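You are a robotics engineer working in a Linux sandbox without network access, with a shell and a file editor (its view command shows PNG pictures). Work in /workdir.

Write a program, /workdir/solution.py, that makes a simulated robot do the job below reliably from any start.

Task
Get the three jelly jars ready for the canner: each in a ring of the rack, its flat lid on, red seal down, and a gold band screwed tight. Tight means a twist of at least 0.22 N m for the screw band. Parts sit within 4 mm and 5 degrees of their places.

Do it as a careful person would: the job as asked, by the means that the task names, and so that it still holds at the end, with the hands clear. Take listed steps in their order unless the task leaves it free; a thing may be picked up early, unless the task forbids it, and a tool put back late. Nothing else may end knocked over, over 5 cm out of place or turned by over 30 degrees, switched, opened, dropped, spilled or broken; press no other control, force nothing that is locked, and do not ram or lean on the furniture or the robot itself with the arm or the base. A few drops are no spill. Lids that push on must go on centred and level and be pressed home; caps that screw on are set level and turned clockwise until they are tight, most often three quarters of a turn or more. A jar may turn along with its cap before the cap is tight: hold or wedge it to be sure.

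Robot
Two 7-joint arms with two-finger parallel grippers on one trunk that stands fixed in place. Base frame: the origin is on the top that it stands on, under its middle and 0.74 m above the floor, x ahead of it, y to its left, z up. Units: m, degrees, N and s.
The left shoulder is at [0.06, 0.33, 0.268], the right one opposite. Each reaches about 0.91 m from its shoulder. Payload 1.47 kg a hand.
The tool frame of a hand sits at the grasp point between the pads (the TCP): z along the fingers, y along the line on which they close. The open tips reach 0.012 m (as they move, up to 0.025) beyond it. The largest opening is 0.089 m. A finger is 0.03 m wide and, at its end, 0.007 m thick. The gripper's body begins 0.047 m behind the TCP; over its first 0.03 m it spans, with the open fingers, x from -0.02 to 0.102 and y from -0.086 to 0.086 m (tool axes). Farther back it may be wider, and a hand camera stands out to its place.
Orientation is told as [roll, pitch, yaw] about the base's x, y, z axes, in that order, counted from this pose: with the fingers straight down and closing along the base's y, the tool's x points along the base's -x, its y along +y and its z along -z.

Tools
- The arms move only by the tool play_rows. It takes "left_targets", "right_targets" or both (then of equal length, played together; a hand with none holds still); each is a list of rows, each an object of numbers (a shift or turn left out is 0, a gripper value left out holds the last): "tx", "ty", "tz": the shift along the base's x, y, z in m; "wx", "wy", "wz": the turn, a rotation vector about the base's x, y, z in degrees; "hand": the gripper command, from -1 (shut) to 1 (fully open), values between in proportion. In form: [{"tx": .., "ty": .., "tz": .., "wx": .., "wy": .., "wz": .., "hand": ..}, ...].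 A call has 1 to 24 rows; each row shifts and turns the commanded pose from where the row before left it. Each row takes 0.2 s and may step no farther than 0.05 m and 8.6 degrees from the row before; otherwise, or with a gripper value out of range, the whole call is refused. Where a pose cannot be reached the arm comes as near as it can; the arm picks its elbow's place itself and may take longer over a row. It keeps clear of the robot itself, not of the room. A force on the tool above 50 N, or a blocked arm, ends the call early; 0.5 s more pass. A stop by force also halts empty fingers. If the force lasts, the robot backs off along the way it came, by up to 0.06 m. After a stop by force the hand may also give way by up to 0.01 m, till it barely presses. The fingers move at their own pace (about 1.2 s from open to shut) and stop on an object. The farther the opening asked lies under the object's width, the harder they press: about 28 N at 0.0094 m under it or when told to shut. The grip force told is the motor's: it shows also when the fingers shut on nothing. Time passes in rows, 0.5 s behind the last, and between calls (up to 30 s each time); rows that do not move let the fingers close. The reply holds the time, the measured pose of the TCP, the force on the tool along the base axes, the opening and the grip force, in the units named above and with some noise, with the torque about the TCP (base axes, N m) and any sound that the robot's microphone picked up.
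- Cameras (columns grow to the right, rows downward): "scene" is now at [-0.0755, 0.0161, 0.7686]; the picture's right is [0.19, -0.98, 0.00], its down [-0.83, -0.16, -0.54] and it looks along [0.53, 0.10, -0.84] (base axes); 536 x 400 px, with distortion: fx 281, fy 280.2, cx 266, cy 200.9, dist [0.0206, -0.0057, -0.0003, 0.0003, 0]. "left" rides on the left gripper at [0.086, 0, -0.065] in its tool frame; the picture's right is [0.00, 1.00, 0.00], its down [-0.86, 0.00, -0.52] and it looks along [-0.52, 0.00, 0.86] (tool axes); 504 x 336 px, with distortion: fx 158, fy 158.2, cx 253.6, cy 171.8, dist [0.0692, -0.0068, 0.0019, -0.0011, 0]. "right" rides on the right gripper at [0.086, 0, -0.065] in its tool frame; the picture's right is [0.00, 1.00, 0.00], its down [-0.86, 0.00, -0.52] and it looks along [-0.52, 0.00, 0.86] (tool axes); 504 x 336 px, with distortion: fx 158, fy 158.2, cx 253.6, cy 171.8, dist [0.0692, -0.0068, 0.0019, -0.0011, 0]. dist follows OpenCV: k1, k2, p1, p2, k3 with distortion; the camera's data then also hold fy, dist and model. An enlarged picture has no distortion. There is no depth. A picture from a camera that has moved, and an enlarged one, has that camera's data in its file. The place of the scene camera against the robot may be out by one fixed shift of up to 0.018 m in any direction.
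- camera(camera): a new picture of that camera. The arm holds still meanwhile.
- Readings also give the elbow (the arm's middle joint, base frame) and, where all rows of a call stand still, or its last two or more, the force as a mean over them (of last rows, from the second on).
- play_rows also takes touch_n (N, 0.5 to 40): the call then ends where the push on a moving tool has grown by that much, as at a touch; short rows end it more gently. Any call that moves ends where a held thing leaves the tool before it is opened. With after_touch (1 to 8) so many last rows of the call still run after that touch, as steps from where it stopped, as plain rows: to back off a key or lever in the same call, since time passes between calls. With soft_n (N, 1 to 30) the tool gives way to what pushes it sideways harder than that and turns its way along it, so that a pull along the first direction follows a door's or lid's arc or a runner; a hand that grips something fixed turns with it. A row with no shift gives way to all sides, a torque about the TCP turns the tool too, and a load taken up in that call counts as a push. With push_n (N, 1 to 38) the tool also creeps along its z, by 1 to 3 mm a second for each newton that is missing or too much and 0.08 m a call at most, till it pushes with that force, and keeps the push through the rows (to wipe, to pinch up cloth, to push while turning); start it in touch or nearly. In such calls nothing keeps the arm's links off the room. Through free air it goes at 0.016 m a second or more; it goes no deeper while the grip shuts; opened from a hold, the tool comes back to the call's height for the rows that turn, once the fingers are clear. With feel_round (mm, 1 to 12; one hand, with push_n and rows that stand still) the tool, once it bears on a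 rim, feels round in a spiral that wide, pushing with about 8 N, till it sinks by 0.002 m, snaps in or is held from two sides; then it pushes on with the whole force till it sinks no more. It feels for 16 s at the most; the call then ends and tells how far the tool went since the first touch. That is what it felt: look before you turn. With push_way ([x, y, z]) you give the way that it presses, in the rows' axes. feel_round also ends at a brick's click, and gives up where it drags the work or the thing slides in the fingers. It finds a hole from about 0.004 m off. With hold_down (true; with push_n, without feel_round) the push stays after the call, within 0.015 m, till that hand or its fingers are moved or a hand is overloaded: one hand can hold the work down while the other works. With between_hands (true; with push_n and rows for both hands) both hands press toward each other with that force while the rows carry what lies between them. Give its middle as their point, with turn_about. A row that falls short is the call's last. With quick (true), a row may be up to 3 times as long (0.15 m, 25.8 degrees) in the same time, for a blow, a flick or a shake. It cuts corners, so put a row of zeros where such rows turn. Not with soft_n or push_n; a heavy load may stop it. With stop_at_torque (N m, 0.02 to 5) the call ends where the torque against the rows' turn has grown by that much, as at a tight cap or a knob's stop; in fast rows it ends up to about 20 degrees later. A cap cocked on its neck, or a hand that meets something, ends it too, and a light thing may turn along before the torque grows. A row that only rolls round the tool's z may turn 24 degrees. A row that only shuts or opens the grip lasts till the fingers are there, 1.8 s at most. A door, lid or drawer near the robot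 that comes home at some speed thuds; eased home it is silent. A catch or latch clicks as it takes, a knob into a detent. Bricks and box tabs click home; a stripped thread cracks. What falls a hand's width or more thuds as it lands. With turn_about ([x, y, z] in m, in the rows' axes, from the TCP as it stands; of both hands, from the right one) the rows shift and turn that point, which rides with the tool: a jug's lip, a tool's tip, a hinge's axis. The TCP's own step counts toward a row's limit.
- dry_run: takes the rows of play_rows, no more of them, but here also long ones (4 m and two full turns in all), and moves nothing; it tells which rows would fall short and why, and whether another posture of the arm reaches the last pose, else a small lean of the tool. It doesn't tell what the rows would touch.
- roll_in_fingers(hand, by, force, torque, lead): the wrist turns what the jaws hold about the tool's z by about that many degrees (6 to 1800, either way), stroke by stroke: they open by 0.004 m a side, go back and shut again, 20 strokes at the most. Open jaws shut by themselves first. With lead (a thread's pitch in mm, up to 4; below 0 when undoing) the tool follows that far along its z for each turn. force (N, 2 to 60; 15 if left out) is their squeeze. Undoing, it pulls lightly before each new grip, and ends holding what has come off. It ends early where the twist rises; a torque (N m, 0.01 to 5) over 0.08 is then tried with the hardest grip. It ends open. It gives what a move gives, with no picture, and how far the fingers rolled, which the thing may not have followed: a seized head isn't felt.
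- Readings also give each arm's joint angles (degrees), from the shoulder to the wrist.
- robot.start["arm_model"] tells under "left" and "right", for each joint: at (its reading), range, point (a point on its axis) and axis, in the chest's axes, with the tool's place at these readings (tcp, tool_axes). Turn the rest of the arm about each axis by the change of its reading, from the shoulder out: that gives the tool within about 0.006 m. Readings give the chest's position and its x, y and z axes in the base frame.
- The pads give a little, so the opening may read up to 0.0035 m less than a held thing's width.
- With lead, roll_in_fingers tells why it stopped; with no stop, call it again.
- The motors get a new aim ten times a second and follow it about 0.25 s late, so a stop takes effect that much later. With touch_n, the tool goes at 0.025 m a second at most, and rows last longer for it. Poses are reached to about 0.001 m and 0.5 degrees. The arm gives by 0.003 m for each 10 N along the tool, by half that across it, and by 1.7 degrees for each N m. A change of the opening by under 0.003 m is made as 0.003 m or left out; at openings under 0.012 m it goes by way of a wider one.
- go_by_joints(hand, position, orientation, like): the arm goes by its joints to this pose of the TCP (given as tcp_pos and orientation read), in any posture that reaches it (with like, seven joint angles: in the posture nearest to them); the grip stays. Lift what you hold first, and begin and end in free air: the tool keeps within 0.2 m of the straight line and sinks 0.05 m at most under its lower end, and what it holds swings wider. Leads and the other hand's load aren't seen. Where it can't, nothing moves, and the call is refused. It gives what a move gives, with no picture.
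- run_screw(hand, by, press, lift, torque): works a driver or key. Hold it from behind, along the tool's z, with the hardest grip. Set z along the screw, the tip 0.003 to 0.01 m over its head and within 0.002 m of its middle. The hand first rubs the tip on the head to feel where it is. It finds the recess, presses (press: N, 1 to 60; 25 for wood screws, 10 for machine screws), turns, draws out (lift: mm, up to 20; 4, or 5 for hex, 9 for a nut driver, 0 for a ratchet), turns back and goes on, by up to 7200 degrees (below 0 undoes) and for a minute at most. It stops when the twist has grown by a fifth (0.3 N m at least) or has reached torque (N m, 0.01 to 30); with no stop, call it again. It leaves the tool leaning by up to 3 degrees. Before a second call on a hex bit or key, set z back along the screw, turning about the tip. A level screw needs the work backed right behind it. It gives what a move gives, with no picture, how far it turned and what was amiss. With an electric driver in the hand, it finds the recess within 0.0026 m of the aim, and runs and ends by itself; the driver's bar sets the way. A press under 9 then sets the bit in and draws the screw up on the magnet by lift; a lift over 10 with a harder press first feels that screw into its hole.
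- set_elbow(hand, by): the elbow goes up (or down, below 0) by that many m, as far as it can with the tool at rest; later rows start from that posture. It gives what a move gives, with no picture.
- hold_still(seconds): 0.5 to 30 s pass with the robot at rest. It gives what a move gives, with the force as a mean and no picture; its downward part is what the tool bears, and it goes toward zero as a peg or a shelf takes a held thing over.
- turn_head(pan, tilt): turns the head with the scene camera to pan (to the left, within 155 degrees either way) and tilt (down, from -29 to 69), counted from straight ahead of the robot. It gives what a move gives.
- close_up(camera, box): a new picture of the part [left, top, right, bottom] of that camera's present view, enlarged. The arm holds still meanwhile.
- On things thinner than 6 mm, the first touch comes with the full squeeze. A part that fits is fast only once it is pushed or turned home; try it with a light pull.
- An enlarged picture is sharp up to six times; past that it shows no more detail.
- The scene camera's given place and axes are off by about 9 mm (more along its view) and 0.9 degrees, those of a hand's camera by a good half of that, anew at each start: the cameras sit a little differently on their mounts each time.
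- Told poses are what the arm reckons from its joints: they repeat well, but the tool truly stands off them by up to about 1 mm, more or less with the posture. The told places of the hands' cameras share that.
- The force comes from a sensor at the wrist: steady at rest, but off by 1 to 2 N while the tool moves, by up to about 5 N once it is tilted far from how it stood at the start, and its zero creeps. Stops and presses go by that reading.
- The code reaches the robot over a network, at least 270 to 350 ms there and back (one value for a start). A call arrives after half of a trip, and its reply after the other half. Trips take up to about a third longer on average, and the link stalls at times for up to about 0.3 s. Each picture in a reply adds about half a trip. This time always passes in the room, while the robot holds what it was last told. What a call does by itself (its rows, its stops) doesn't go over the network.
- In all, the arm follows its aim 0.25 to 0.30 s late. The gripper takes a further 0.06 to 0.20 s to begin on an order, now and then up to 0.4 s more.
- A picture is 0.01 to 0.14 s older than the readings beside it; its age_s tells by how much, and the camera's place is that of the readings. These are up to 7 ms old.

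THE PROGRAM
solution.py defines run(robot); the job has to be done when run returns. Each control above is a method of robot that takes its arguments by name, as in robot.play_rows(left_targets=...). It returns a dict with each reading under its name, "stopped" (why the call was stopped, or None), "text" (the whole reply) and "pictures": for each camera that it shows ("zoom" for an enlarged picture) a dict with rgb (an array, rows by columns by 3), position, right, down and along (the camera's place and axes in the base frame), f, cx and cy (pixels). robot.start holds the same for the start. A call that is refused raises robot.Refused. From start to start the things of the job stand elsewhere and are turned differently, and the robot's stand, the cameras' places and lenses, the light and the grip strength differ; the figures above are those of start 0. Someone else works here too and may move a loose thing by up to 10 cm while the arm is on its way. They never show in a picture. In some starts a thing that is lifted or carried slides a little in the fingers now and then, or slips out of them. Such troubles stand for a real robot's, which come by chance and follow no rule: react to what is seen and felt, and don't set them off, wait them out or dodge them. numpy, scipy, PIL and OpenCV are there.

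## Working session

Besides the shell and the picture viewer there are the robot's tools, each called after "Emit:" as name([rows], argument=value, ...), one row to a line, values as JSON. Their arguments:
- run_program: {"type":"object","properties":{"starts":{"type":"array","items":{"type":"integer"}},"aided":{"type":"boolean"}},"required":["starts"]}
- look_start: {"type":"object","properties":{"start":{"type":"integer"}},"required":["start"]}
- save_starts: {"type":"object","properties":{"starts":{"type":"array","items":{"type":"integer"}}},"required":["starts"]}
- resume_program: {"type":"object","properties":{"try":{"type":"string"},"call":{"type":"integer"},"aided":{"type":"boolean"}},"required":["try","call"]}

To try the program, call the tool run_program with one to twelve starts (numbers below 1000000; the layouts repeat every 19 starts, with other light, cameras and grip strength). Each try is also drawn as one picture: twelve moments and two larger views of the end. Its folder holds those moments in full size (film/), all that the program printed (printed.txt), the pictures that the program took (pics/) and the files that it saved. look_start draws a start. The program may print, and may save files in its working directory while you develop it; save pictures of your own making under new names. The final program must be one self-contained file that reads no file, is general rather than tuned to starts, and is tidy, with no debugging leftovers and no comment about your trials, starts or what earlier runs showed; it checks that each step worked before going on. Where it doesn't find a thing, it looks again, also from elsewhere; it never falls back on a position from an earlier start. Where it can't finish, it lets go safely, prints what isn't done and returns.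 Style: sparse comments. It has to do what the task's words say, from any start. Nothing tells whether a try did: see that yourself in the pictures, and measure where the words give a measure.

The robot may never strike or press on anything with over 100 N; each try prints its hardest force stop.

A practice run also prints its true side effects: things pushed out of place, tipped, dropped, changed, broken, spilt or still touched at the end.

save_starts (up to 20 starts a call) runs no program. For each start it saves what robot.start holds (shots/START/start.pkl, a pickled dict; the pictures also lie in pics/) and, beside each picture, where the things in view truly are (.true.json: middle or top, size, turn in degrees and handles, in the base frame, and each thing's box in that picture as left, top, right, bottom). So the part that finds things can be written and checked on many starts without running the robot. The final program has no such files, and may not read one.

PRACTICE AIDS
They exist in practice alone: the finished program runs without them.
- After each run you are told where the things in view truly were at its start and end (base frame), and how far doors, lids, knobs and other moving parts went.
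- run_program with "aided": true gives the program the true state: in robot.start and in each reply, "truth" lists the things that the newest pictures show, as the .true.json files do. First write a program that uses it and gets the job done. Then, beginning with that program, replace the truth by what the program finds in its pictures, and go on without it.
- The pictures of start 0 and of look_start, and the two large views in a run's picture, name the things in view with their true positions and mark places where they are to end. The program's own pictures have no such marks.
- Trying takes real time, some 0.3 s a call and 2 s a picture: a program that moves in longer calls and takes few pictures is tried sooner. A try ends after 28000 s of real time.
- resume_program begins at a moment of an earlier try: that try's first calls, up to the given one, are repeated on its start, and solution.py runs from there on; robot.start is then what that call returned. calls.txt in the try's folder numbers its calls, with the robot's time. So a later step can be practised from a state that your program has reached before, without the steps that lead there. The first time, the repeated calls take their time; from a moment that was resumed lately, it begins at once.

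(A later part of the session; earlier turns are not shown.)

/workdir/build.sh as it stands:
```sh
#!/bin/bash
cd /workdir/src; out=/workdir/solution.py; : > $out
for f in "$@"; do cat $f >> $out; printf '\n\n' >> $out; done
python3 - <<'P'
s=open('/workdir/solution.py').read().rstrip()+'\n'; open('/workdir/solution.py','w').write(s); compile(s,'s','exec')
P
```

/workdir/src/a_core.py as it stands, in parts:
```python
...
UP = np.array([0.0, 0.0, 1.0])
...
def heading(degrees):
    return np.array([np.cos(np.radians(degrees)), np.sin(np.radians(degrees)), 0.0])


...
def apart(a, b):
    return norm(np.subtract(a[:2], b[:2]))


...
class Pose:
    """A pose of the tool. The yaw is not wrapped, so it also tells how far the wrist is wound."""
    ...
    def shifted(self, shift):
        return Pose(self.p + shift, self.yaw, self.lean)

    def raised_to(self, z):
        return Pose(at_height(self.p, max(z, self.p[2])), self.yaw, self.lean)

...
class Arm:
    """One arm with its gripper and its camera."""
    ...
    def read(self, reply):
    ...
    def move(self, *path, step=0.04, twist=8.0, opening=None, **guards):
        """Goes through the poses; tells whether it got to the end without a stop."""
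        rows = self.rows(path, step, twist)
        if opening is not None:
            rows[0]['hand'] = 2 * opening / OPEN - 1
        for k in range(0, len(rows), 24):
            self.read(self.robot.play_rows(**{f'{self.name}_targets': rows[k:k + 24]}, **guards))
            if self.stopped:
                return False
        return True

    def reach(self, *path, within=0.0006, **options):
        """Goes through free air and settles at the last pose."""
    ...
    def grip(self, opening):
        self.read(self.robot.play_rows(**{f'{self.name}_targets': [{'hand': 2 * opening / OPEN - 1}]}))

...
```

```bash
cd /workdir && python3 - <<'E'
import pickle
L=pickle.load(open('runs/011_start0/log.pkl','rb'))
last=None; lp=None
for e in L:
    t=[(t['centre'],t['yaw'],t['tilt']) for t in e['truth'] if t['name']=='leaflet']
    q=[round(v) for v in e['state']['left_joint angles']]
    if 100<e['n']<300 and (lp is None or max(abs(a-b) for a,b in zip(q[:4],lp[:4]))>5 or (t and t!=last)): print(e['n'],e['state']['left_tcp_pos'],q,e['state']['left_elbow'],t if t!=last else ''); lp=q
    if t: last=t
E
cut -c1-300 runs/011_start0/trace.txt | grep -v close_up | sed -e 's/play_rows //; s/<work//' | awk '/^31[0-9] /{f=1} f' | grep -v "^  *\(lid\|jar\|band\)"
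```

```text
101 [0.3797, 0.4002, 0.259] [36, -39, -38, 138, -24, 76, -80] [-0.0449, 0.4459, 0.5209] []
105 [0.3844, 0.0526, 0.1696] [50, -4, -9, 132, -1, 52, -19] [0.087, 0.3109, 0.5641] 
107 [0.4854, 0.1765, 0.1597] [39, 2, -19, 127, 1, 52, -56] [0.1158, 0.3071, 0.5592] 
109 [0.4844, 0.1745, 0.0729] [42, 12, -22, 132, 7, 37, -60] [0.1531, 0.273, 0.5451] 
116 [0.4262, -0.0198, 0.1337] [56, 14, -14, 117, 4, 50, -30] [0.1361, 0.238, 0.5411] 
125 [0.3832, 0.0529, 0.1698] [55, -4, -14, 132, -1, 53, -18] [0.0871, 0.313, 0.5638] 
127 [0.3794, 0.4009, 0.2599] [39, -41, -40, 138, -26, 77, -78] [-0.0441, 0.4571, 0.516] []
130 [0.261, 0.0243, 0.1702] [39, -17, 17, 143, 6, 53, 52] [0.023, 0.34, 0.5631] 
132 [0.4852, 0.2444, 0.16] [28, -2, -16, 131, -1, 51, -63] [0.1021, 0.324, 0.563] 
134 [0.4852, 0.2428, 0.0723] [27, 8, -15, 136, 4, 36, -66] [0.1502, 0.3, 0.5499] 
139 [0.3483, 0.0253, 0.1327] [44, -2, 3, 136, 0, 46, 36] [0.09, 0.2979, 0.5619] 
147 [0.2613, 0.0262, 0.1698] [46, -16, 10, 144, 3, 52, 54] [0.0311, 0.3479, 0.564] 
149 [0.3802, 0.3998, 0.2601] [46, -45, -45, 137, -30, 80, -73] [-0.038, 0.4849, 0.5029] []
152 [0.4692, 0.1449, 0.1693] [82, 0, -57, 127, 0, 53, -96] [0.1079, 0.308, 0.5609] 
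154 [0.486, 0.3109, 0.1605] [65, -7, -62, 132, -7, 51, -22] [0.0973, 0.359, 0.562] 
156 [0.4852, 0.3106, 0.0715] [60, 13, -57, 137, 18, 37, -41] [0.145, 0.2699, 0.5468] 
163 [0.4278, 0.0707, 0.1336] [77, 5, -42, 129, 5, 48, 82] [0.1089, 0.275, 0.5561] 
168 [0.4278, 0.0707, 0.1171] [82, 8, -48, 130, 8, 45, 79] [0.1091, 0.262, 0.554] 
173 [0.4688, 0.1452, 0.1719] [69, 0, -45, 127, -1, 53, -95] [0.1072, 0.3099, 0.5612] 
176 [0.3802, 0.4003, 0.26] [40, -41, -41, 137, -26, 77, -77] [-0.042, 0.4598, 0.516] []
179 [0.3835, 0.0536, 0.1698] [55, -4, -15, 132, -1, 52, -19] [0.087, 0.3139, 0.564] 
181 [0.5491, 0.0969, 0.1592] [48, 19, -25, 106, 9, 57, -6] [0.1709, 0.2392, 0.529] 
183 [0.5491, 0.0972, 0.0676] [46, 27, -22, 111, 14, 44, -9] [0.1979, 0.2171, 0.5059] 
189 [0.4278, -0.0204, 0.1375] [58, 14, -15, 116, 5, 51, -10] [0.1351, 0.2369, 0.541] 
198 [0.3837, 0.0529, 0.1699] [55, -4, -15, 132, -1, 53, -18] [0.088, 0.3129, 0.564] 
200 [0.4277, -0.0202, 0.1491] [62, 13, -20, 115, 6, 53, 159] [0.129, 0.237, 0.5421] 
207 [0.4277, -0.0222, 0.1167] [50, 15, -6, 117, 3, 48, 72] [0.1471, 0.237, 0.5371] 
208 [0.428, -0.0224, 0.1154] [38, 15, 6, 118, -2, 46, -14] [0.156, 0.2469, 0.537] 
209 [0.4275, -0.0223, 0.1144] [26, 16, 18, 117, -7, 47, -101] [0.1689, 0.2579, 0.5361] 
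212 [0.4268, -0.021, 0.1511] [42, 12, 2, 115, -1, 53, 85] [0.1419, 0.2541, 0.5439] 
213 [0.4272, -0.0207, 0.1508] [48, 12, -4, 115, 1, 53, 163] [0.138, 0.2498, 0.5441] 
219 [0.4278, -0.0224, 0.1134] [37, 16, 7, 117, -3, 48, 76] [0.1601, 0.2471, 0.536] 
220 [0.428, -0.0218, 0.1124] [25, 17, 20, 117, -7, 48, -11] [0.1721, 0.2581, 0.5342] 
221 [0.4281, -0.0226, 0.1118] [13, 19, 33, 117, -14, 48, -97] [0.186, 0.272, 0.531] 
224 [0.3836, 0.0534, 0.1689] [11, -5, 29, 132, 3, 52, -22] [0.076, 0.301, 0.564] 
226 [0.3803, 0.4003, 0.2604] [1, -30, -11, 139, -6, 71, -97] [-0.0399, 0.3421, 0.5478] []
229 [0.2605, 0.0243, 0.1705] [-4, -29, 57, 142, 28, 59, 34] [-0.0549, 0.2781, 0.5382] [([0.165, 0.029, 0.133], 88.0, 0)]
231 [0.3859, 0.2433, 0.16] [-10, -23, 24, 149, 12, 52, -25] [-0.004, 0.2969, 0.5569] [([0.169, 0.031, 0.133], 87.0, 0)]
233 [0.385, 0.2422, 0.0668] [-12, -8, 28, 156, 8, 32, -21] [0.0701, 0.307, 0.5649] [([0.17, 0.031, 0.133], 87.0, 0)]
236 [0.3851, 0.2428, 0.0356] [-13, -1, 28, 156, 1, 25, -15] [0.106, 0.315, 0.5619] [([0.171, 0.031, 0.133], 87.0, 0)]
239 [0.3483, 0.0258, 0.1375] [-8, -4, 54, 135, 4, 47, 34] [0.0781, 0.29, 0.5619] [([0.172, 0.031, 0.133], 87.0, 0)]
247 [0.2611, 0.025, 0.1707] [3, -25, 51, 142, 23, 57, 38] [-0.036, 0.2951, 0.547] 
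249 [0.3475, 0.0272, 0.1496] [-39, -29, 81, 133, 35, 58, 140] [-0.0119, 0.203, 0.5281] [([0.187, 0.031, 0.142], 87.0, 6)]
252 [0.3485, 0.0257, 0.1172] [-45, -29, 89, 135, 37, 52, 139] [-0.0011, 0.1939, 0.526] [([0.189, 0.029, 0.143], 87.0, 7)]
254 [0.3493, 0.0242, 0.1166] [-47, -7, 93, 136, 10, 44, 70] [0.073, 0.267, 0.559] [([0.19, 0.027, 0.143], 87.0, 7)]
255 [0.3493, 0.0247, 0.1154] [-56, -2, 102, 137, 2, 43, -15] [0.0921, 0.2849, 0.561] [([0.178, 0.009, 0.133], 89.0, 0)]
258 [0.3487, 0.0257, 0.1526] [-61, 12, 109, 134, -14, 51, -92] [0.1239, 0.3431, 0.5579] 
259 [0.3482, 0.0254, 0.1503] [-79, 6, 126, 134, -6, 49, 92] [0.1021, 0.3222, 0.563] 
264 [0.3491, 0.0251, 0.1144] [-82, -1, 129, 137, 1, 43, 166] [0.095, 0.2869, 0.5599] 
267 [0.3495, 0.024, 0.1126] [-74, -2, 120, 137, 3, 43, -15] [0.0929, 0.2819, 0.56] 
270 [0.3489, 0.0256, 0.1513] [-70, 8, 118, 135, -9, 49, -96] [0.11, 0.3311, 0.5611] 
271 [0.2613, 0.0252, 0.1695] [-93, 18, 151, 143, -11, 53, 65] [0.0831, 0.3779, 0.5609] 
273 [0.3804, 0.3998, 0.2606] [-107, 71, 127, 134, -50, 100, -53] [0.023, 0.597, 0.3949] []
276 [0.3838, -0.003, 0.1689] [-85, -4, 130, 124, 4, 53, 103] [0.0949, 0.27, 0.557] 
278 [0.3191, 0.3477, 0.1606] [-123, 67, 126, 158, -49, 81, 9] [-0.0431, 0.57, 0.4109] 
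280 [0.3188, 0.3483, 0.0672] [-121, 61, 106, 165, -66, 66, 13] [-0.0251, 0.5691, 0.424] 
282 [0.3192, 0.3473, 0.0361] [-117, 58, 97, 165, -74, 60, 16] [-0.0049, 0.5698, 0.4311] 
285 [0.429, 0.0692, 0.1374] [-45, 49, 92, 124, -54, 70, -36] [0.253, 0.4469, 0.4619] [([0.177, 0.006, 0.133], 89.0, 0)]
291 [0.4285, 0.07, 0.1174] [-44, 49, 89, 126, -55, 67, -36] [0.258, 0.4461, 0.458] [([0.177, 0.005, 0.133], 89.0, 0)]
294 [0.3841, -0.0044, 0.1713] [-24, 10, 72, 123, -11, 55, 114] [0.14, 0.311, 0.5539] [([0.174, -0.003, 0.133], 91.0, 0)]
297 [0.4277, 0.0706, 0.1499] [-24, 4, 60, 128, -5, 50, 159] [0.1207, 0.308, 0.5589] 
299 [0.4278, 0.071, 0.1177] [-25, 11, 61, 130, -13, 45, 165] [0.1511, 0.3218, 0.5509] 
310 move<screw {'touch_n': 4} t585.1 l [0.4286, 0.0711, 0.1152] [-0.3, 0.2, -60.0] F[0.2, -0.1, 0.2] T[0.0, 0.03, 0.01] w0.0724 g0.1 q[-26, 12, 62, 130, -14, 46, 166]  
311 grip<screw {} t587.4 l [0.4286, 0.071, 0.1147] [-0.3, 0.2, -60.2] F[0.0, 0.1, 0.2] T[-0.02, 0.04, 0.0] w0.0584 g26.9 q[-25, 12, 61, 130, -15, 46, 166]  
312 move<screw {'push_n': 7} t590.1 l [0.4292, 0.0702, 0.1139] [0.0, -0.1, -150.3] F[0.6, 0.0, 6.4] T[0.1, 0.16, 0.03] w0.0584 g27.4 q[-36, 20, 74, 129, -26, 48, 84]  
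313 move<screw {'push_n': 7} t592.8 l [0.4294, 0.0697, 0.1128] [-0.1, 0.3, 119.9] F[-1.1, 0.5, 6.8] T[0.04, 0.06, 0.03] w0.0584 g27.2 q[-42, 36, 83, 128, -45, 57, 7]  
314 move<screw {'push_n': 7} t595.5 l [0.4287, 0.0699, 0.1122] [-0.1, -0.4, 29.7] F[-0.6, 0.1, 6.2] T[0.12, 0.09, 0.03] w0.0584 g26.9 q[-43, 52, 89, 126, -58, 68, -74]  
315 grip<screw {} t597.5 l [0.4287, 0.0699, 0.1121] [-0.1, -0.4, 29.7] F[0.0, -0.4, -0.1] T[0.04, 0.01, 0.01] w0.0724 g0.0 q[-43, 52, 89, 126, -58, 68, -74]  
316 move<screw {} t599.1 l [0.4287, 0.071, 0.152] [0.3, -0.2, 29.7] F[0.2, -0.3, 0.0] T[0.03, 0.05, 0.0] w0.0724 g0.0 q[-46, 50, 94, 124, -53, 72, -77]  
317 move<reach<travel {} t604.8 l [0.3942, 0.0093, 0.1688] [-0.4, -0.1, -158.8] F[0.4, 0.0, 0.0] T[-0.02, 0.08, 0.01] w0.0724 g0.1 q[-29, 11, 75, 123, -13, 55, 75]  
318 move<reach<travel {} t607.1 l [0.3854, -0.0047, 0.1709] [0.1, -0.1, -120.0] F[0.3, -0.1, 0.1] T[0.0, 0.06, 0.01] w0.0724 g0.1 q[-20, 8, 67, 123, -9, 54, 112]  
320 move<reach<travel {} t613.2 l [0.3796, 0.4002, 0.2607] [-0.4, 0.3, 90.2] F[0.3, -0.3, 0.1] T[0.03, 0.06, 0.01] w0.0724 g0.1 q[-6, -30, -6, 139, -3, 70, -100]  
   # hold Pose(p=array([0.429     , 0.08436602, 0.07515982]), yaw=np.float64(270.0), lean=array([-5.5000000e+01,  3.3677787e-15,  0.0000000e+00])) [-5.01585965e-17 -8.19152044e-01 -5.73576436e-01] [ 1.95933692e-16  5.73576436e-01 -8.19152044e-01]
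321 move<reach<travel {} t615.5 l [0.429, 0.2403, 0.2594] [-0.1, -0.4, 90.2] F[0.6, -0.1, 0.2] T[0.0, 0.1, 0.01] w0.0752 g0.3 q[3, -19, 9, 130, 3, 68, -79]  
322 go_by_joints swing<tighten  t619.1 l [0.4291, 0.1907, 0.2093] [0.1, -55.0, -90.0] F[0.4, 0.3, 0.5] T[0.02, 0.06, -0.06] w0.0752 g0.1 q[-17, -9, 10, 141, 60, 72, 50]  
323 move<reach<tighten {} t621.6 l [0.4282, 0.1334, 0.1102] [-0.1, -55.0, -90.1] F[0.5, 0.3, 0.3] T[-0.01, 0.07, -0.08] w0.0752 g0.0 q[-11, 6, 16, 143, 73, 57, 38]  
324 move<reach<tighten {} t623.0 l [0.4297, 0.1339, 0.1092] [0.0, -55.0, -90.1] F[0.6, 0.1, 0.4] T[0.02, 0.08, -0.09] w0.0752 g0.1 q[-11, 6, 16, 143, 73, 57, 38]  
325 move<reach<tighten {} t624.5 l [0.4286, 0.1337, 0.1103] [0.0, -55.0, -89.6] F[0.6, 0.2, 0.2] T[0.0, 0.07, -0.09] w0.0752 g0.0 q[-11, 6, 16, 144, 74, 56, 38]  
327 move<tighten {'touch_n': 4} t628.8 l [0.4301, 0.0849, 0.0755] [-0.1, -55.0, -90.0] F[0.3, 0.1, 0.5] T[0.04, 0.06, -0.06] w0.0752 g0.0 q[-10, 14, 24, 141, 81, 48, 33]  
328 grip<tighten {} t631.0 l [0.4297, 0.0849, 0.0756] [-0.2, -55.0, -90.0] F[0.4, 0.1, 0.6] T[0.03, 0.08, -0.09] w0.0576 g27.3 q[-10, 14, 24, 141, 81, 48, 34]  
   # turn Pose(p=array([0.429     , 0.0594    , 0.11135974]), yaw=np.float64(-90.0), lean=array([ 3.0000000e+01, -1.8369702e-15, -0.0000000e+00])) [ 3.06161700e-17  5.00000000e-01 -8.66025404e-01] [-2.30248183e-16  8.66025404e-01  5.00000000e-01]
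329 move<reach<travel {} t635.1 r [0.4366, 0.0312, 0.1632] [0.0, 30.1, -80.2] F[0.3, 0.0, 0.0] T[-0.02, 0.03, -0.01] w0.0704 g0.1 q[140, -86, -81, 121, -72, 68, -20]  
330 move<reach<travel {} t636.6 r [0.4365, 0.0299, 0.1633] [0.0, 30.1, -79.7] F[0.2, -0.1, -0.3] T[0.01, 0.03, 0.0] w0.0704 g0.1 q[139, -86, -81, 121, -72, 68, -21]  
332 move<tighten {'touch_n': 4} t640.9 r [0.4308, 0.0591, 0.1114] [-0.1, 30.0, -80.1] F[0.3, -0.3, 0.0] T[0.01, 0.03, 0.01] w0.0704 g0.1 q[144, -88, -88, 120, -78, 62, -18]  
333 grip<tighten {} t643.1 r [0.4311, 0.059, 0.1116] [0.0, 30.0, -80.1] F[0.7, -0.3, 0.5] T[0.01, 0.08, 0.02] w0.0584 g27.4 q[144, -88, -88, 120, -79, 62, -18]  
334 move<tighten {} t644.6 r [0.4307, 0.059, 0.1116] [0.0, 30.0, -81.4] F[0.3, -0.1, 0.4] T[-0.02, 0.01, 0.29] w0.0584 g27.4 q[144, -88, -88, 121, -79, 62, -16]  
   # torque 0.28
335 move<tighten {} t646.1 r [0.43, 0.0592, 0.1118] [-0.1, 30.1, -83.5] F[0.4, 0.9, 0.0] T[-0.02, 0.08, 0.3] w0.0584 g27.7 q[143, -88, -88, 122, -80, 61, -14]  
   # torque 0.292
336 move<tighten {} t647.6 r [0.4298, 0.0593, 0.1118] [-0.2, 30.1, -85.6] F[0.7, 0.5, 0.4] T[-0.02, 0.07, 0.13] w0.058 g26.7 q[143, -87, -88, 122, -81, 60, -11]  
   # torque 0.125
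337 move<tighten {} t649.2 r [0.4293, 0.0594, 0.112] [-0.1, 29.8, -87.8] F[0.5, 0.2, 0.3] T[-0.01, 0.16, 0.12] w0.058 g26.1 q[143, -86, -88, 123, -82, 60, -8]  
   # torque 0.113
338 move<tighten {} t650.6 r [0.429, 0.0593, 0.1119] [-0.3, 29.8, -89.4] F[1.2, -0.5, 0.1] T[-0.01, 0.1, 0.34] w0.0576 g25.6 q[143, -86, -89, 123, -83, 59, -5]  
   # torque 0.34
340 grip<tighten {} t652.8 r [0.4283, 0.0595, 0.1118] [0.0, 29.8, -90.0] F[0.2, 0.0, -0.1] T[-0.02, 0.03, 0.01] w0.07 g0.0 q[142, -86, -89, 124, -84, 59, -4]  
341 move<tighten {} t654.5 r [0.4285, 0.024, 0.1729] [0.1, 29.8, -90.1] F[0.3, 0.0, -0.2] T[-0.02, 0.03, 0.01] w0.07 g0.0 q[136, -84, -80, 126, -76, 65, -7]  
342 grip<tighten {} t656.0 l [0.4296, 0.0848, 0.0744] [-0.2, -55.0, -90.0] F[0.4, 0.4, 0.7] T[0.04, 0.06, -0.06] w0.074 g0.1 q[-10, 14, 24, 141, 81, 48, 33]  
343 move<reach<tighten {} t658.6 l [0.4295, 0.1909, 0.2105] [0.0, -54.9, -90.0] F[0.6, 0.0, 0.8] T[0.09, 0.07, -0.08] w0.074 g0.1 q[-20, -9, 13, 141, 60, 73, 50]  
344 move<reach<travel {} t662.5 r [0.3802, -0.3992, 0.2606] [-0.1, 0.3, -89.9] F[0.2, 0.3, -0.2] T[-0.06, 0.03, -0.03] w0.07 g0.1 q[86, -86, -50, 132, -58, 116, -43]  
345 move<reach<travel {} t668.2 l [0.3902, 0.3585, 0.2503] [6.3, 8.7, 126.3] F[0.4, -0.1, 0.7] T[0.03, 0.07, -0.01] w0.074 g0.0 q[-15, -27, 3, 139, 12, 71, -71]  
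346 move<reach<travel {} t670.7 l [0.3807, 0.4008, 0.2601] [0.1, 0.1, 90.0] F[0.2, -0.1, 0.4] T[0.0, 0.03, 0.01] w0.074 g0.0 q[-11, -29, -2, 139, -1, 70, -102]  
   # hold Pose(p=array([0.34292866, 0.01197996, 0.07515982]), yaw=np.float64(-295.0), lean=array([ 49.84692829, -23.2440044 ,   0.        ])) [ 0.34618861  0.74240388 -0.57357644] [-0.24240388 -0.51983679 -0.81915204]
347 move<reach<travel {} t673.6 r [0.2769, -0.1295, 0.2591] [0.0, -0.2, -89.9] F[0.2, 0.2, -0.1] T[-0.04, 0.03, -0.03] w0.074 g0.0 q[113, -62, -47, 140, -40, 92, -5]  
348 go_by_joints swing<tighten  t678.1 r [0.2976, -0.0849, 0.2092] [-0.2, -55.1, 65.4] F[0.4, 0.3, -0.2] T[-0.06, 0.01, 0.05] w0.074 g0.1 q[80, -50, -31, 163, 130, -10, 26]  
349 move<reach<tighten {} t680.5 r [0.3224, -0.0323, 0.1098] [0.4, -54.9, 64.4] F[0.3, 0.1, -0.3] T[-0.06, 0.01, 0.02] w0.074 g0.1 q[70, -12, -27, 160, 145, 25, 16]  
351 move<tighten {'touch_n': 4} t684.8 r [0.3429, 0.0117, 0.0754] [-0.2, -55.0, 65.4] F[0.1, 0.2, -0.2] T[-0.07, -0.01, 0.0] w0.074 g0.1 q[71, 4, -25, 152, 149, 34, 17]  
352 grip<tighten {} t687.0 r [0.3429, 0.0116, 0.0752] [-0.2, -55.1, 65.4] F[0.4, 0.1, 0.1] T[-0.06, 0.0, 0.03] w0.0576 g26.7 q[71, 4, -25, 152, 149, 34, 17]  
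   # turn Pose(p=array([0.35347975, 0.03460686, 0.11135974]), yaw=np.float64(65.0), lean=array([-27.18923361,  12.67854785,  -0.        ])) [-0.21130913 -0.45315389 -0.8660254 ] [-0.36599815 -0.78488557  0.5       ]
353 move<reach<travel {} t690.6 l [0.3586, 0.0641, 0.1626] [-0.1, 29.7, 74.9] F[0.0, 0.4, 0.5] T[-0.01, 0.0, 0.0] w0.07 g0.0 q[17, -12, 12, 145, 44, 48, -106]  
354 move<reach<travel {} t692.1 l [0.3597, 0.0644, 0.1638] [-0.4, 30.1, 74.8] F[-0.1, 0.3, 0.6] T[-0.01, -0.01, 0.0] w0.07 g0.1 q[17, -12, 12, 145, 45, 48, -107]  
355 move<reach<travel {} t693.5 l [0.3596, 0.0643, 0.1628] [0.4, 29.9, 75.2] F[0.1, 0.3, 0.7] T[0.0, 0.01, -0.02] w0.07 g0.1 q[17, -12, 12, 145, 44, 49, -106]  
357 move<tighten {'touch_n': 4} t697.9 l [0.3517, 0.0357, 0.1115] [-0.2, 30.1, 74.8] F[0.5, 0.0, 0.7] T[0.04, 0.07, -0.05] w0.07 g0.2 q[20, -3, 15, 146, 52, 38, -111]  
358 grip<tighten {} t700.1 l [0.3517, 0.0357, 0.1119] [-0.4, 30.1, 74.9] F[2.7, 0.5, 0.7] T[0.05, 0.07, -0.07] w0.0576 g28.0 q[20, -3, 15, 146, 52, 38, -111]  
359 move<tighten {} t701.6 l [0.3524, 0.0355, 0.1119] [-0.3, 30.1, 73.3] F[1.8, 0.0, 0.6] T[0.01, -0.06, 0.31] w0.0576 g27.6 q[20, -3, 15, 145, 51, 39, -112]  
   # torque 0.346
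361 grip<tighten {} t703.6 l [0.3517, 0.0354, 0.1114] [-0.3, 30.1, 72.8] F[-0.1, 0.4, 0.6] T[-0.01, -0.01, 0.0] w0.0696 g0.1 q[20, -3, 15, 145, 51, 39, -113]  
362 move<tighten {} t705.3 l [0.3621, 0.0691, 0.1726] [-0.3, 30.1, 72.8] F[0.3, 0.4, 0.6] T[-0.02, 0.04, -0.03] w0.0696 g0.1 q[16, -12, 11, 144, 43, 51, -108]  
363 grip<tighten {} t706.8 r [0.3432, 0.0117, 0.0753] [-0.2, -55.1, 65.4] F[0.3, 0.0, -0.1] T[-0.06, 0.0, 0.03] w0.0744 g0.0 q[71, 4, -25, 152, 149, 34, 17]  
364 move<reach<tighten {} t709.3 r [0.298, -0.0845, 0.209] [-0.1, -55.1, 64.9] F[0.4, 0.4, -0.4] T[-0.07, 0.0, 0.02] w0.0744 g0.0 q[79, -49, -30, 163, 132, -10, 25]  
365 move<reach<travel {} t712.8 l [0.3801, 0.4007, 0.2599] [0.2, -0.1, 90.3] F[0.0, 0.0, 0.2] T[-0.01, 0.0, 0.01] w0.0696 g0.1 q[-11, -29, -1, 139, -1, 70, -102]  
366 move<reach<travel {} t718.5 r [0.3578, -0.3147, 0.2453] [-7.9, 13.0, -146.6] F[0.4, 0.2, -0.6] T[-0.07, 0.03, -0.02] w0.0744 g0.1 q[104, -71, -55, 131, 127, -86, -149]  
367 move<reach<travel {} t720.4 r [0.3673, -0.3511, 0.251] [-0.8, 8.6, -121.9] F[0.3, 0.4, 0.0] T[-0.07, 0.04, -0.02] w0.0744 g0.1 q[107, -72, -57, 126, 125, -95, -175]  ['right hand out of reach, approached as far as the arm can: row 5 (row 5: joint 6, 7 at its end (1 is at the shoulder);
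368 move<reach<travel {} t721.5 r [0.3672, -0.3511, 0.2511] [-0.8, 8.6, -121.9] F[0.3, 0.5, -0.1] T[-0.09, 0.04, -0.03] w0.0744 g0.0 q[107, -72, -57, 126, 125, -95, -175]  ['right hand out of reach, approached as far as the arm can: row 1 (row 1: joint 6, 7 at its end (1 is at the shoulder
369 move<reach<travel {} t722.6 r [0.3659, -0.3504, 0.2504] [-0.8, 8.6, -121.4] F[0.4, 0.3, 0.0] T[-0.06, 0.06, -0.02] w0.0744 g0.1 q[107, -72, -57, 127, 125, -95, -176]  ['right hand out of reach, approached as far as the arm can: row 1 (row 1: joint 6, 7 at its end (1 is at the shoulder)
```

```bash
cd /workdir && python3 - <<'E'
import pickle,json,numpy as np
for s in range(19):
    T=json.load(open(f'shots/{s}/pics/000_scene.true.json'))['things']
    print(s,[(t['centre'],t['size'],t['yaw']) for t in T if t['name']=='leaflet'],[t['name'] for t in T if t['name'] not in ('leaflet','jelly jar','flat lid','screw band','canning rack','parts board')])
st=pickle.load(open('shots/0/start.pkl','rb')); print(st['arm_model']['left']); print(st['arm_model']['right'])
E
cut -c1-200 runs/011_start0/trace.txt | grep -v close_up | awk '/^33[3] /{f=1} /^34[01] /{f=0} f' | grep "^  *\(lid\|jar\|band\)"; grep -B1 -A1 "band" runs/010_start0/printed.txt | cut -c1-200 | head -70
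```

```text
0 [([0.16, 0.028, 0.133], [0.42, 0.193, 0.265], 90.0)] []
1 [([0.17, 0.025, 0.133], [0.42, 0.193, 0.265], 90.0)] []
2 [([0.163, 0.037, 0.133], [0.42, 0.193, 0.265], 91.0)] []
3 [([0.159, 0.039, 0.133], [0.42, 0.193, 0.265], 89.0)] []
4 [([0.162, 0.034, 0.133], [0.42, 0.193, 0.265], 90.0)] []
5 [([0.167, 0.019, 0.133], [0.42, 0.193, 0.265], 91.0)] []
6 [([0.158, 0.006, 0.133], [0.42, 0.193, 0.265], 91.0)] []
7 [([0.17, 0.025, 0.133], [0.42, 0.193, 0.265], 90.0)] []
8 [([0.162, 0.028, 0.133], [0.42, 0.193, 0.265], 90.0)] []
9 [([0.163, 0.007, 0.133], [0.42, 0.193, 0.265], 92.0)] []
10 [([0.168, 0.013, 0.133], [0.42, 0.193, 0.265], 90.0)] []
11 [([0.17, 0.025, 0.133], [0.42, 0.193, 0.265], 90.0)] []
12 [([0.162, 0.036, 0.133], [0.42, 0.193, 0.265], 90.0)] []
13 [([0.17, 0.025, 0.133], [0.42, 0.193, 0.265], 90.0)] []
14 [([0.162, -0.02, 0.133], [0.42, 0.193, 0.265], 89.0)] []
15 [([0.17, 0.025, 0.133], [0.42, 0.193, 0.265], 90.0)] []
16 [([0.165, 0.014, 0.133], [0.42, 0.193, 0.265], 90.0)] []
17 [([0.164, 0.033, 0.133], [0.42, 0.193, 0.265], 91.0)] []
18 [([0.17, 0.025, 0.133], [0.42, 0.193, 0.265], 90.0)] []
{'at': [41.34, -21.87, -6.97, 119.72, -2.59, 81.99, -144.78], 'range': [[-175.0, 175.0], [-116.0, 118.0], [-175.0, 175.0], [-3.0, 181.0], [-175.0, 175.0], [-95.0, 178.0], [-175.0, 175.0]], 'point': [[0.06, 0.33, 0.0], [0.06, 0.33, 0.0], [-0.022, 0.4021, 0.2719], [0.0186, 0.3749, 0.2914], [0.3064, 0.176, 0.3205], [0.3064, 0.176, 0.3205], [0.3685, 0.1321, 0.2235]], 'axis': [[0.0, 0.0, -1.0], [0.6605, 0.7508, 0.0], [0.2797, -0.2461, -0.928], [0.5711, 0.8196, -0.0452], [-0.8089, 0.5713, 0.1389], [0.5768, 0.8169, -0.0004], [-0.0001, 0.0006, 1.0]], 'slides': [False, False, False, False, False, False, False], 'tcp': [0.3686, 0.132, 0.0737], 'tool_axes': [[-1.0, 0.0002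, -0.0001], [0.0002, 1.0, -0.0006], [0.0001, -0.0006, -1.0]]}
{'at': [104.74, -39.02, -88.45, 111.1, -40.74, 74.64, -150.44], 'range': [[-175.0, 175.0], [-116.0, 118.0], [-175.0, 175.0], [-3.0, 181.0], [-175.0, 175.0], [-95.0, 178.0], [-175.0, 175.0]], 'point': [[0.06, -0.33, 0.0], [0.06, -0.33, 0.0], [0.1069, -0.5084, 0.2277], [0.1574, -0.494, 0.2286], [0.4833, -0.3675, 0.1949], [0.4833, -0.3675, 0.1949], [0.5495, -0.33, 0.0979]], 'axis': [[0.0, 0.0, 1.0], [-0.9671, -0.2544, 0.0], [0.1601, -0.6089, 0.7769], [-0.2237, 0.7442, 0.6294], [0.8393, 0.4754, -0.2638], [-0.4929, 0.8701, -0.0002], [0.001, 0.0004, -1.0]], 'slides': [False, False, False, False, False, False, False], 'tcp': [0.5496, -0.33, -0.0519], 'tool_axes': [[-1.0, 0.0005, -0.001], [0.0005, 1.0, 0.0004], [0.001, 0.0004, -1.0]]}
        jar [0.429, 0.07, 0.06] y101.0 t0 | lid [0.43, 0.07, 0.1] y83.0 t0 | band [0.429, 0.07, 0.096] y-32.0 t0
        jar [0.429, 0.07, 0.06] y101.0 t0 | lid [0.43, 0.07, 0.1] y82.0 t0 | band [0.429, 0.07, 0.096] y-33.0 t0
        jar [0.429, 0.07, 0.06] y101.0 t0 | lid [0.429, 0.069, 0.1] y82.0 t0 | band [0.429, 0.07, 0.096] y-34.0 t0
        jar [0.429, 0.07, 0.06] y101.0 t0 | lid [0.43, 0.07, 0.1] y82.0 t0 | band [0.429, 0.07, 0.096] y-34.0 t0
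        jar [0.429, 0.07, 0.06] y101.0 t0 | lid [0.43, 0.07, 0.1] y82.0 t0 | band [0.429, 0.07, 0.096] y-34.0 t0
        jar [0.429, 0.07, 0.06] y101.0 t0 | lid [0.429, 0.07, 0.1] y82.0 t0 | band [0.429, 0.07, 0.096] y-35.0 t0
grip right 135.5 [0.4281, -0.036, 0.0759] [-0.1, -55.0, 90.2] F [0.1, -0.3, 0.5] T [-0.05, 0.02, 0.05] w 0.058 27.3 q7 33.8  
       lid [0.428, -0.021, 0.1] y81.0 t0 | jar [0.428, -0.022, 0.06] y92.0 t0 | band [0.428, -0.022, 0.096] y-107.0 t0 | rack [0.401, 0.024, 0.03] y90.0 t0
 left 140.6 [0.4266, -0.0113, 0.111] [0.3, 29.8, 100.0] F [0.4, 0.2, 0.2] T [-0.01, 0.06, -0.04] w 0.0752 0.0 q7 -89.7  
grip left 142.8 [0.4264, -0.0114, 0.1112] [0.3, 29.8, 100.0] F [-0.1, 0.4, 0.3] T [-0.03, 0.02, -0.01] w 0.0584 27.5 q7 -89.6  
       lid [0.428, -0.022, 0.1] y81.0 t0 | jar [0.428, -0.022, 0.06] y92.0 t0 | band [0.428, -0.022, 0.096] y-107.0 t0 | rack [0.401, 0.025, 0.03] y90.0 t0
 left 145.9 [0.4266, -0.0112, 0.1112] [0.3, 29.8, 98.1] F [-0.4, 0.5, -0.1] T [-0.09, -0.05, 0.05] w 0.0584 27.6 q7 -91.3  
 right 145.9 [0.4281, -0.036, 0.0759] [-0.1, -55.0, 90.2] F [0.5, -0.5, 0.7] T [-0.06, 0.04, 0.02] w 0.058 27.9 q7 33.8  
       lid [0.428, -0.021, 0.1] y81.0 t0 | jar [0.428, -0.022, 0.06] y92.0 t0 | band [0.428, -0.022, 0.096] y-109.0 t0 | rack [0.401, 0.025, 0.03] y90.0 t0
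 left 147.4 [0.4268, -0.0112, 0.1112] [0.3, 29.8, 96.1] F [0.7, 0.4, 0.3] T [-0.03, 0.04, 0.0] w 0.0584 27.3 q7 -92.8  
 right 147.4 [0.428, -0.036, 0.0759] [-0.1, -55.0, 90.2] F [-0.1, -0.3, 0.5] T [-0.06, 0.01, 0.03] w 0.058 27.5 q7 33.8  
       lid [0.428, -0.021, 0.1] y81.0 t0 | jar [0.428, -0.022, 0.06] y92.0 t0 | band [0.428, -0.022, 0.096] y-111.0 t0 | rack [0.401, 0.025, 0.03] y90.0 t0
 left 148.9 [0.4276, -0.0113, 0.111] [0.3, 29.8, 93.9] F [0.0, 0.3, 0.2] T [0.0, 0.02, -0.01] w 0.0584 26.5 q7 -94.5  
 right 148.9 [0.4284, -0.0361, 0.0759] [-0.2, -55.0, 90.2] F [0.7, -0.4, 0.3] T [-0.06, 0.02, 0.06] w 0.058 27.4 q7 33.8  
       lid [0.428, -0.022, 0.1] y81.0 t0 | jar [0.428, -0.022, 0.06] y92.0 t0 | band [0.428, -0.022, 0.096] y-113.0 t0 | rack [0.401, 0.025, 0.03] y90.0 t0
 left 150.5 [0.4278, -0.0111, 0.1109] [0.3, 29.8, 91.9] F [0.4, 0.1, 0.3] T [0.0, 0.05, -0.02] w 0.0584 27.3 q7 -96.0  
 right 150.5 [0.4281, -0.036, 0.0759] [-0.1, -55.0, 90.2] F [0.5, -0.4, 0.5] T [-0.08, 0.03, 0.05] w 0.058 27.7 q7 33.8  
       lid [0.428, -0.022, 0.1] y81.0 t0 | jar [0.428, -0.022, 0.06] y92.0 t0 | band [0.428, -0.022, 0.096] y-115.0 t0 | rack [0.401, 0.025, 0.03] y90.0 t0
 left 152.0 [0.4281, -0.0111, 0.1109] [0.3, 29.8, 90.0] F [0.5, 0.0, 0.4] T [0.02, 0.03, -0.01] w 0.0584 26.6 q7 -97.5  
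 right 152.0 [0.4281, -0.036, 0.0759] [-0.1, -55.0, 90.2] F [0.1, -0.3, 0.4] T [-0.07, 0.01, 0.05] w 0.058 27.1 q7 33.8  
       lid [0.428, -0.021, 0.1] y81.0 t0 | jar [0.428, -0.022, 0.06] y92.0 t0 | band [0.428, -0.022, 0.096] y-117.0 t0 | rack [0.401, 0.025, 0.03] y90.0 t0
 left 153.5 [0.4285, -0.011, 0.1109] [0.3, 29.8, 88.0] F [0.6, 0.0, 0.4] T [0.03, 0.01, 0.02] w 0.0584 27.7 q7 -98.9  
 right 153.5 [0.428, -0.036, 0.0759] [-0.1, -55.0, 90.2] F [-0.2, -0.1, 0.6] T [-0.08, 0.02, 0.04] w 0.058 27.3 q7 33.8  
       lid [0.428, -0.021, 0.1] y81.0 t0 | jar [0.428, -0.022, 0.06] y92.0 t0 | band [0.428, -0.022, 0.096] y-119.0 t0 | rack [0.401, 0.025, 0.03] y90.0 t0
 left 155.2 [0.4291, -0.0111, 0.1108] [0.3, 29.8, 85.9] F [0.4, -0.2, 0.2] T [-0.01, 0.07, -0.01] w 0.0584 26.6 q7 -100.4  
 right 155.2 [0.4283, -0.036, 0.0759] [-0.1, -55.0, 90.1] F [0.9, 0.1, 0.4] T [-0.1, 0.0, 0.04] w 0.058 27.7 q7 33.8  
       lid [0.428, -0.021, 0.1] y81.0 t0 | jar [0.428, -0.022, 0.06] y92.0 t0 | band [0.428, -0.022, 0.096] y-121.0 t0 | rack [0.401, 0.025, 0.03] y90.0 t0
 left 156.7 [0.4294, -0.0111, 0.1107] [0.3, 29.8, 83.8] F [0.0, 0.2, 0.2] T [0.0, 0.03, -0.01] w 0.0584 27.5 q7 -101.8  
 right 156.7 [0.4282, -0.0359, 0.0759] [-0.1, -55.0, 90.2] F [0.6, -0.1, 0.6] T [-0.06, 0.03, 0.05] w 0.058 27.3 q7 33.8  
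       lid [0.428, -0.021, 0.1] y81.0 t0 | jar [0.428, -0.022, 0.06] y92.0 t0 | band [0.428, -0.022, 0.096] y-123.0 t0 | rack [0.401, 0.025, 0.03] y90.0 t0
 left 158.2 [0.4296, -0.0111, 0.1107] [0.3, 29.8, 81.8] F [0.3, 0.1, 0.8] T [-0.01, -0.02, 0.04] w 0.0584 26.9 q7 -103.1  
 right 158.2 [0.4281, -0.0359, 0.0759] [-0.1, -55.0, 90.2] F [0.2, 0.0, 0.6] T [-0.08, 0.02, 0.03] w 0.058 27.3 q7 33.8  
       lid [0.428, -0.021, 0.1] y81.0 t0 | jar [0.428, -0.022, 0.06] y92.0 t0 | band [0.428, -0.022, 0.096] y-125.0 t0 | rack [0.401, 0.025, 0.03] y90.0 t0
 left 159.7 [0.4303, -0.0113, 0.1109] [0.3, 29.8, 79.8] F [-0.2, 0.3, 0.6] T [-0.02, -0.01, -0.01] w 0.0584 27.0 q7 -104.5  
 right 159.7 [0.4283, -0.036, 0.0759] [-0.1, -55.0, 90.2] F [0.9, -0.1, 0.5] T [-0.08, 0.04, 0.08] w 0.058 27.7 q7 33.8  
       lid [0.428, -0.022, 0.1] y81.0 t0 | jar [0.428, -0.022, 0.06] y92.0 t0 | band [0.428, -0.022, 0.096] y-127.0 t0 | rack [0.401, 0.025, 0.03] y90.0 t0
grip left 161.6 [0.4302, -0.0113, 0.1109] [0.3, 29.8, 79.8] F [-0.1, 0.4, 0.4] T [-0.02, -0.01, -0.01] w 0.0684 0.2 q7 -104.5  
--
 right 167.2 [0.4286, -0.0359, 0.0759] [0.0, -55.0, 89.8] F [1.4, 0.4, 0.5] T [-0.1, 0.02, 0.0] w 0.058 27.3 q7 33.9  
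       lid [0.428, -0.021, 0.1] y81.0 t0 | jar [0.429, -0.022, 0.06] y92.0 t0 | band [0.429, -0.022, 0.096] y-129.0 t0 | rack [0.401, 0.025, 0.03] y90.0 t0
 left 168.7 [0.4275, -0.0113, 0.1105] [0.2, 29.9, 96.3] F [-0.7, -0.3, 0.3] T [-0.02, 0.01, 0.19] w 0.0584 27.8 q7 -92.9  
 right 168.7 [0.4286, -0.0358, 0.0759] [-0.1, -55.0, 89.7] F [1.4, 0.6, 0.2] T [-0.04, -0.01, -0.16] w 0.058 27.4 q7 33.7  
       lid [0.428, -0.021, 0.1] y80.0 t0 | jar [0.429, -0.022, 0.06] y92.0 t0 | band [0.429, -0.022, 0.096] y-130.0 t0 | rack [0.401, 0.025, 0.03] y90.0 t0
 left 170.2 [0.428, -0.0113, 0.1106] [0.2, 30.0, 94.4] F [-0.1, -0.6, -0.1] T [-0.03, -0.02, 0.34] w 0.0584 27.4 q7 -94.4  
 right 170.2 [0.4285, -0.0359, 0.0759] [-0.1, -55.0, 89.5] F [0.7, 0.4, 0.6] T [-0.08, 0.06, -0.3] w 0.058 27.4 q7 33.7  
       lid [0.428, -0.021, 0.1] y80.0 t0 | jar [0.429, -0.022, 0.06] y92.0 t0 | band [0.429, -0.022, 0.096] y-132.0 t0 | rack [0.401, 0.025, 0.03] y90.0 t0
 left 171.7 [0.4284, -0.0113, 0.1106] [0.2, 30.0, 92.7] F [0.1, -0.1, 0.0] T [-0.05, 0.04, 0.42] w 0.0584 27.4 q7 -95.7  
 right 171.7 [0.4285, -0.036, 0.0759] [-0.1, -55.0, 89.3] F [0.4, 0.3, 0.4] T [-0.05, 0.03, -0.38] w 0.058 27.8 q7 33.6  
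       lid [0.429, -0.021, 0.1] y80.0 t0 | jar [0.429, -0.022, 0.06] y92.0 t0 | band [0.429, -0.022, 0.096] y-134.0 t0 | rack [0.401, 0.025, 0.03] y90.0 t0
 left 173.2 [0.4286, -0.0111, 0.1105] [0.2, 30.0, 90.5] F [-0.1, 0.1, 0.6] T [-0.01, 0.0, 0.37] w 0.0584 27.6 q7 -97.4  
 right 173.2 [0.4285, -0.036, 0.0759] [-0.1, -55.0, 89.3] F [0.5, 0.0, 0.3] T [-0.06, 0.02, -0.32] w 0.058 27.9 q7 33.6  
       lid [0.429, -0.021, 0.1] y80.0 t0 | jar [0.429, -0.022, 0.06] y92.0 t0 | band [0.429, -0.022, 0.096] y-134.0 t0 | rack [0.401, 0.025, 0.03] y90.0 t0
 left 174.7 [0.4289, -0.0111, 0.1105] [0.1, 30.0, 88.6] F [-0.4, 0.0, 0.1] T [-0.03, -0.07, 0.36] w 0.0584 27.2 q7 -98.8  
 right 174.7 [0.4286, -0.036, 0.0759] [-0.1, -55.0, 89.4] F [0.4, -0.1, 0.3] T [-0.06, 0.04, -0.3] w 0.058 27.4 q7 33.7  
       lid [0.429, -0.021, 0.1] y80.0 t0 | jar [0.429, -0.022, 0.06] y92.0 t0 | band [0.429, -0.022, 0.096] y-134.0 t0 | rack [0.401, 0.025, 0.03] y90.0 t0
 left 176.2 [0.4294, -0.0111, 0.1105] [0.0, 29.9, 86.5] F [0.0, 0.0, 0.8] T [0.04, 0.04, 0.25] w 0.0584 27.0 q7 -100.2  
 right 176.2 [0.4285, -0.036, 0.0759] [-0.1, -55.0, 89.5] F [0.9, 0.1, 0.4] T [-0.05, -0.04, -0.19] w 0.058 27.8 q7 33.7  
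       lid [0.428, -0.021, 0.1] y80.0 t0 | jar [0.429, -0.022, 0.06] y92.0 t0 | band [0.429, -0.022, 0.096] y-134.0 t0 | rack [0.401, 0.025, 0.03] y90.0 t0
 left 177.7 [0.4299, -0.0114, 0.1106] [-0.2, 29.9, 83.9] F [-1.1, 0.4, 0.6] T [-0.02, -0.01, 0.1] w 0.058 26.8 q7 -102.0  
 right 177.7 [0.4286, -0.0363, 0.0759] [0.0, -55.0, 89.7] F [1.3, -0.4, 0.4] T [-0.07, 0.05, -0.08] w 0.058 27.2 q7 33.9  
       lid [0.429, -0.022, 0.1] y80.0 t0 | jar [0.429, -0.022, 0.06] y92.0 t0 | band [0.429, -0.022, 0.096] y-133.0 t0 | rack [0.401, 0.025, 0.03] y90.0 t0
 left 179.2 [0.4303, -0.011, 0.1107] [-0.1, 29.9, 82.0] F [-0.6, 0.2, 0.4] T [0.06, -0.22, 0.23] w 0.0576 25.6 q7 -103.3  
 right 179.2 [0.4286, -0.0363, 0.076] [0.3, -55.0, 89.3] F [1.3, -0.3, 0.9] T [-0.14, 0.23, -0.21] w 0.058 28.0 q7 34.1  
       lid [0.429, -0.022, 0.1] y80.0 t0 | jar [0.429, -0.022, 0.06] y92.0 t0 | band [0.429, -0.022, 0.096] y-134.0 t0 | rack [0.401, 0.025, 0.03] y90.0 t0
 left 180.7 [0.4304, -0.0108, 0.1105] [-0.2, 29.9, 80.7] F [-0.2, 0.6, 0.6] T [-0.02, 0.02, 0.4] w 0.0576 25.1 q7 -104.2  
 right 180.7 [0.4285, -0.0363, 0.0759] [0.0, -55.1, 89.1] F [0.9, -0.1, 0.4] T [-0.01, 0.01, -0.39] w 0.058 27.9 q7 33.7  
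       lid [0.429, -0.022, 0.1] y79.0 t0 | jar [0.429, -0.022, 0.06] y92.0 t0 | band [0.429, -0.022, 0.096] y-134.0 t0 | rack [0.401, 0.025, 0.03] y90.0 t0
grip left 182.2 [0.4307, -0.0113, 0.1106] [0.3, 30.1, 79.9] F [0.3, -0.1, 0.3] T [0.04, 0.04, -0.04] w 0.068 0.1 q7 -104.7  
```

```bash
cd /workdir && cat > src/t_trem.py <<'E'
def run(robot):
    a=Arm(robot,'left')
    a.move(Pose(np.array([0.42,0.05,0.16]),100.))
    T=np.array([0.42,0.05,0.16])
    for mode in ('zero','tiny','updown'):
        E=[]
        for k in range(12):
            rows={'zero':[{'tx':0.}]*3,'tiny':[{'tx':0.0005*(-1)**k}]+[{'tx':0.}]*2,'updown':[{'tz':0.02},{'tz':-0.02},{'tx':0.},{'tx':0.},{'tx':0.}]}[mode]
            a.read(robot.play_rows(left_targets=rows))
            E.append(np.r_[(a.pose.p-T)*1000,a.pose.lean[:2],a.pose.yaw-100])
        print(mode); print(np.array(E).round(1))
E
./build.sh a_core.py t_trem.py
```

```text
(no output)
```

Emit:
run_program(starts=[0], aided=true)

```text
start 0: the program ran to its end; ended at 63 s after 37 calls; force stops 0; side effects: none; picture: runs/012_start0/film.png
truly, at the start (base frame, m): jelly jar middle [0.537, -0.018, 0.052], turned -171.0 degrees; flat lid middle [0.485, 0.175, 0.03], turned 90.0 degrees; jelly jar middle [0.343, -0.17, 0.052], turned -164.0 degrees; flat lid middle [0.485, 0.243, 0.03], turned 90.0 degrees; jelly jar middle [0.497, -0.231, 0.052], turned 101.0 degrees; flat lid middle [0.485, 0.311, 0.03], turned 90.0 degrees; screw band middle [0.549, 0.097, 0.02], turned -7.0 degrees; screw band middle [0.385, 0.243, 0.02], turned 90.0 degrees; screw band middle [0.319, 0.348, 0.02], turned -133.0 degrees; canning rack middle [0.4, 0.025, 0.03], turned 90.0 degrees; leaflet middle [0.16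, 0.028, 0.133], turned 90.0 degrees; parts board middle [0.43, 0.025, 0.014], turned 90.0 degrees
truly, at the end (base frame, m): jelly jar middle [0.537, -0.018, 0.052], turned -171.0 degrees; flat lid middle [0.485, 0.175, 0.03], turned 90.0 degrees; jelly jar middle [0.343, -0.17, 0.052], turned -164.0 degrees; flat lid middle [0.485, 0.243, 0.03], turned 90.0 degrees; jelly jar middle [0.497, -0.231, 0.052], turned 101.0 degrees; flat lid middle [0.485, 0.311, 0.03], turned 90.0 degrees; screw band middle [0.549, 0.097, 0.02], turned -7.0 degrees; screw band middle [0.385, 0.243, 0.02], turned 90.0 degrees; screw band middle [0.319, 0.348, 0.02], turned -133.0 degrees; canning rack middle [0.4, 0.025, 0.03], turned 90.0 degrees; parts board middle [0.43, 0.025, 0.014], turned 90.0 degrees; leaflet middle [0.16, 0.028, 0.133], turned 90.0 degrees
zero
[[-0.5  0.2 -0.4 -0.2 -0.  -0.1]
 [-0.5  0.2 -0.4 -0.2 -0.  -0.1]
 [-0.5  0.2 -0.4 -0.2 -0.  -0.1]
 [-0.5  0.2 -0.4 -0.2 -0.  -0.1]
 [-0.5  0.2 -0.4 -0.2 -0.  -0.1]
 [-0.5  0.2 -0.4 -0.2 -0.  -0.1]
 [-0.5  0.2 -0.4 -0.2 -0.  -0.1]
 [-0.5  0.2 -0.4 -0.2 -0.  -0.1]
 [-0.5  0.2 -0.4 -0.2 -0.  -0.1]
 [-0.5  0.2 -0.4 -0.2 -0.  -0.1]
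 [-0.5  0.2 -0.4 -0.2 -0.  -0.1]
 [-0.5  0.2 -0.4 -0.2 -0.  -0.1]]
tiny
[[-0.5  0.2 -0.4 -0.2 -0.  -0.1]
 [-0.5  0.2 -0.4 -0.2 -0.  -0.1]
 [-0.5  0.2 -0.4 -0.2 -0.  -0.1]
 [-0.5  0.2 -0.4 -0.2 -0.  -0.1]
 [-0.5  0.2 -0.4 -0.2 -0.  -0.1]
 [-0.5  0.2 -0.4 -0.2 -0.  -0.1]
 [-0.5  0.2 -0.4 -0.2 -0.  -0.1]
 [-0.5  0.2 -0.4 -0.2 -0.  -0.1]
 [-0.5  0.2 -0.4 -0.2 -0.  -0.1]
 [-0.5  0.2 -0.4 -0.2 -0.  -0.1]
 [-0.5  0.2 -0.4 -0.2 -0.  -0.1]
 [-0.5  0.2 -0.4 -0.2 -0.  -0.1]]
updown
[[-0.9  0.7 -0.7 -0.2 -0.  -0.1]
 [-1.   0.3 -0.5 -0.2 -0.  -0.1]
 [-0.4 -0.1 -0.3 -0.2 -0.  -0.1]
 [-0.7  0.  -0.6 -0.2 -0.  -0.1]
 [-0.6  0.7 -0.2 -0.2 -0.  -0.1]
 [-1.2  0.2 -0.2 -0.2 -0.  -0.1]
 [-1.   0.3 -0.5 -0.2 -0.  -0.1]
 [-0.5  0.1 -0.3 -0.2 -0.  -0.1]
 [-0.8  0.2 -0.6 -0.2 -0.  -0.1]
 [-0.5  0.  -0.6 -0.2 -0.  -0.1]
 [-0.4 -0.1 -0.3 -0.2 -0.  -0.1]
 [-0.6  0.2 -0.4 -0.2 -0.  -0.1]]
```

```bash
cd /workdir && cat > src/t_cap.py <<'E'
def tr(r,p):
    return ' | '.join(f"{t['name'].split()[1]} {t['centre']} t{t['tilt']}" for t in r['truth'] if t['name'] in ('jelly jar','flat lid','screw band') and apart(t['centre'],p)<0.03)
class A2(Arm):
    def __init__(s,robot,name):
        s.robot,s.name=robot,name; s.side=1 if name=='left' else -1; s.read(robot.start)
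    def read(s,r): s.last=r; Arm.read(s,r)
def run(robot):
    h='right' if robot.start['right_gripper_force']>5 else 'left'
    a=A2(robot,h); w=a.width; P=a.pose
    print(h,w,P)
    robot.camera(camera=h)
    jar=h=='right'; lid=w<0.056
    for k,off in enumerate((0.0015,0.0025,0.0035,0.005) if jar else (0.0012,0.002,0.003,0.004)):
      for az in (0,90):
        d=off*heading(P.yaw+az)
        a.reach(P.shifted(d),within=0.0005)
        a.move(a.pose.shifted(-UP*(0.045 if jar else 0.03)),step=0.003,touch_n=4 if jar else 2)
        print(off,az,((a.pose.p-P.p)*1000).round(1),a.pose.p[2],a.force,tr(a.last,P.p))
        if not jar:
            a.grip(0.07); print('    open',tr(a.last,P.p))
            t=[t for t in a.last['truth'] if t['name']==('flat lid' if lid else 'screw band') and apart(t['centre'],P.p)<0.03][0]
            a.move(Pose(np.array(t['centre'])+UP*(0.0195 if lid else 0.016),P.yaw),step=0.003)
            a.grip(0.05 if lid else 0)
        a.move(a.pose.raised_to(P.p[2]),step=0.01)
E
./build.sh a_core.py t_cap.py
```

```text
(no output)
```

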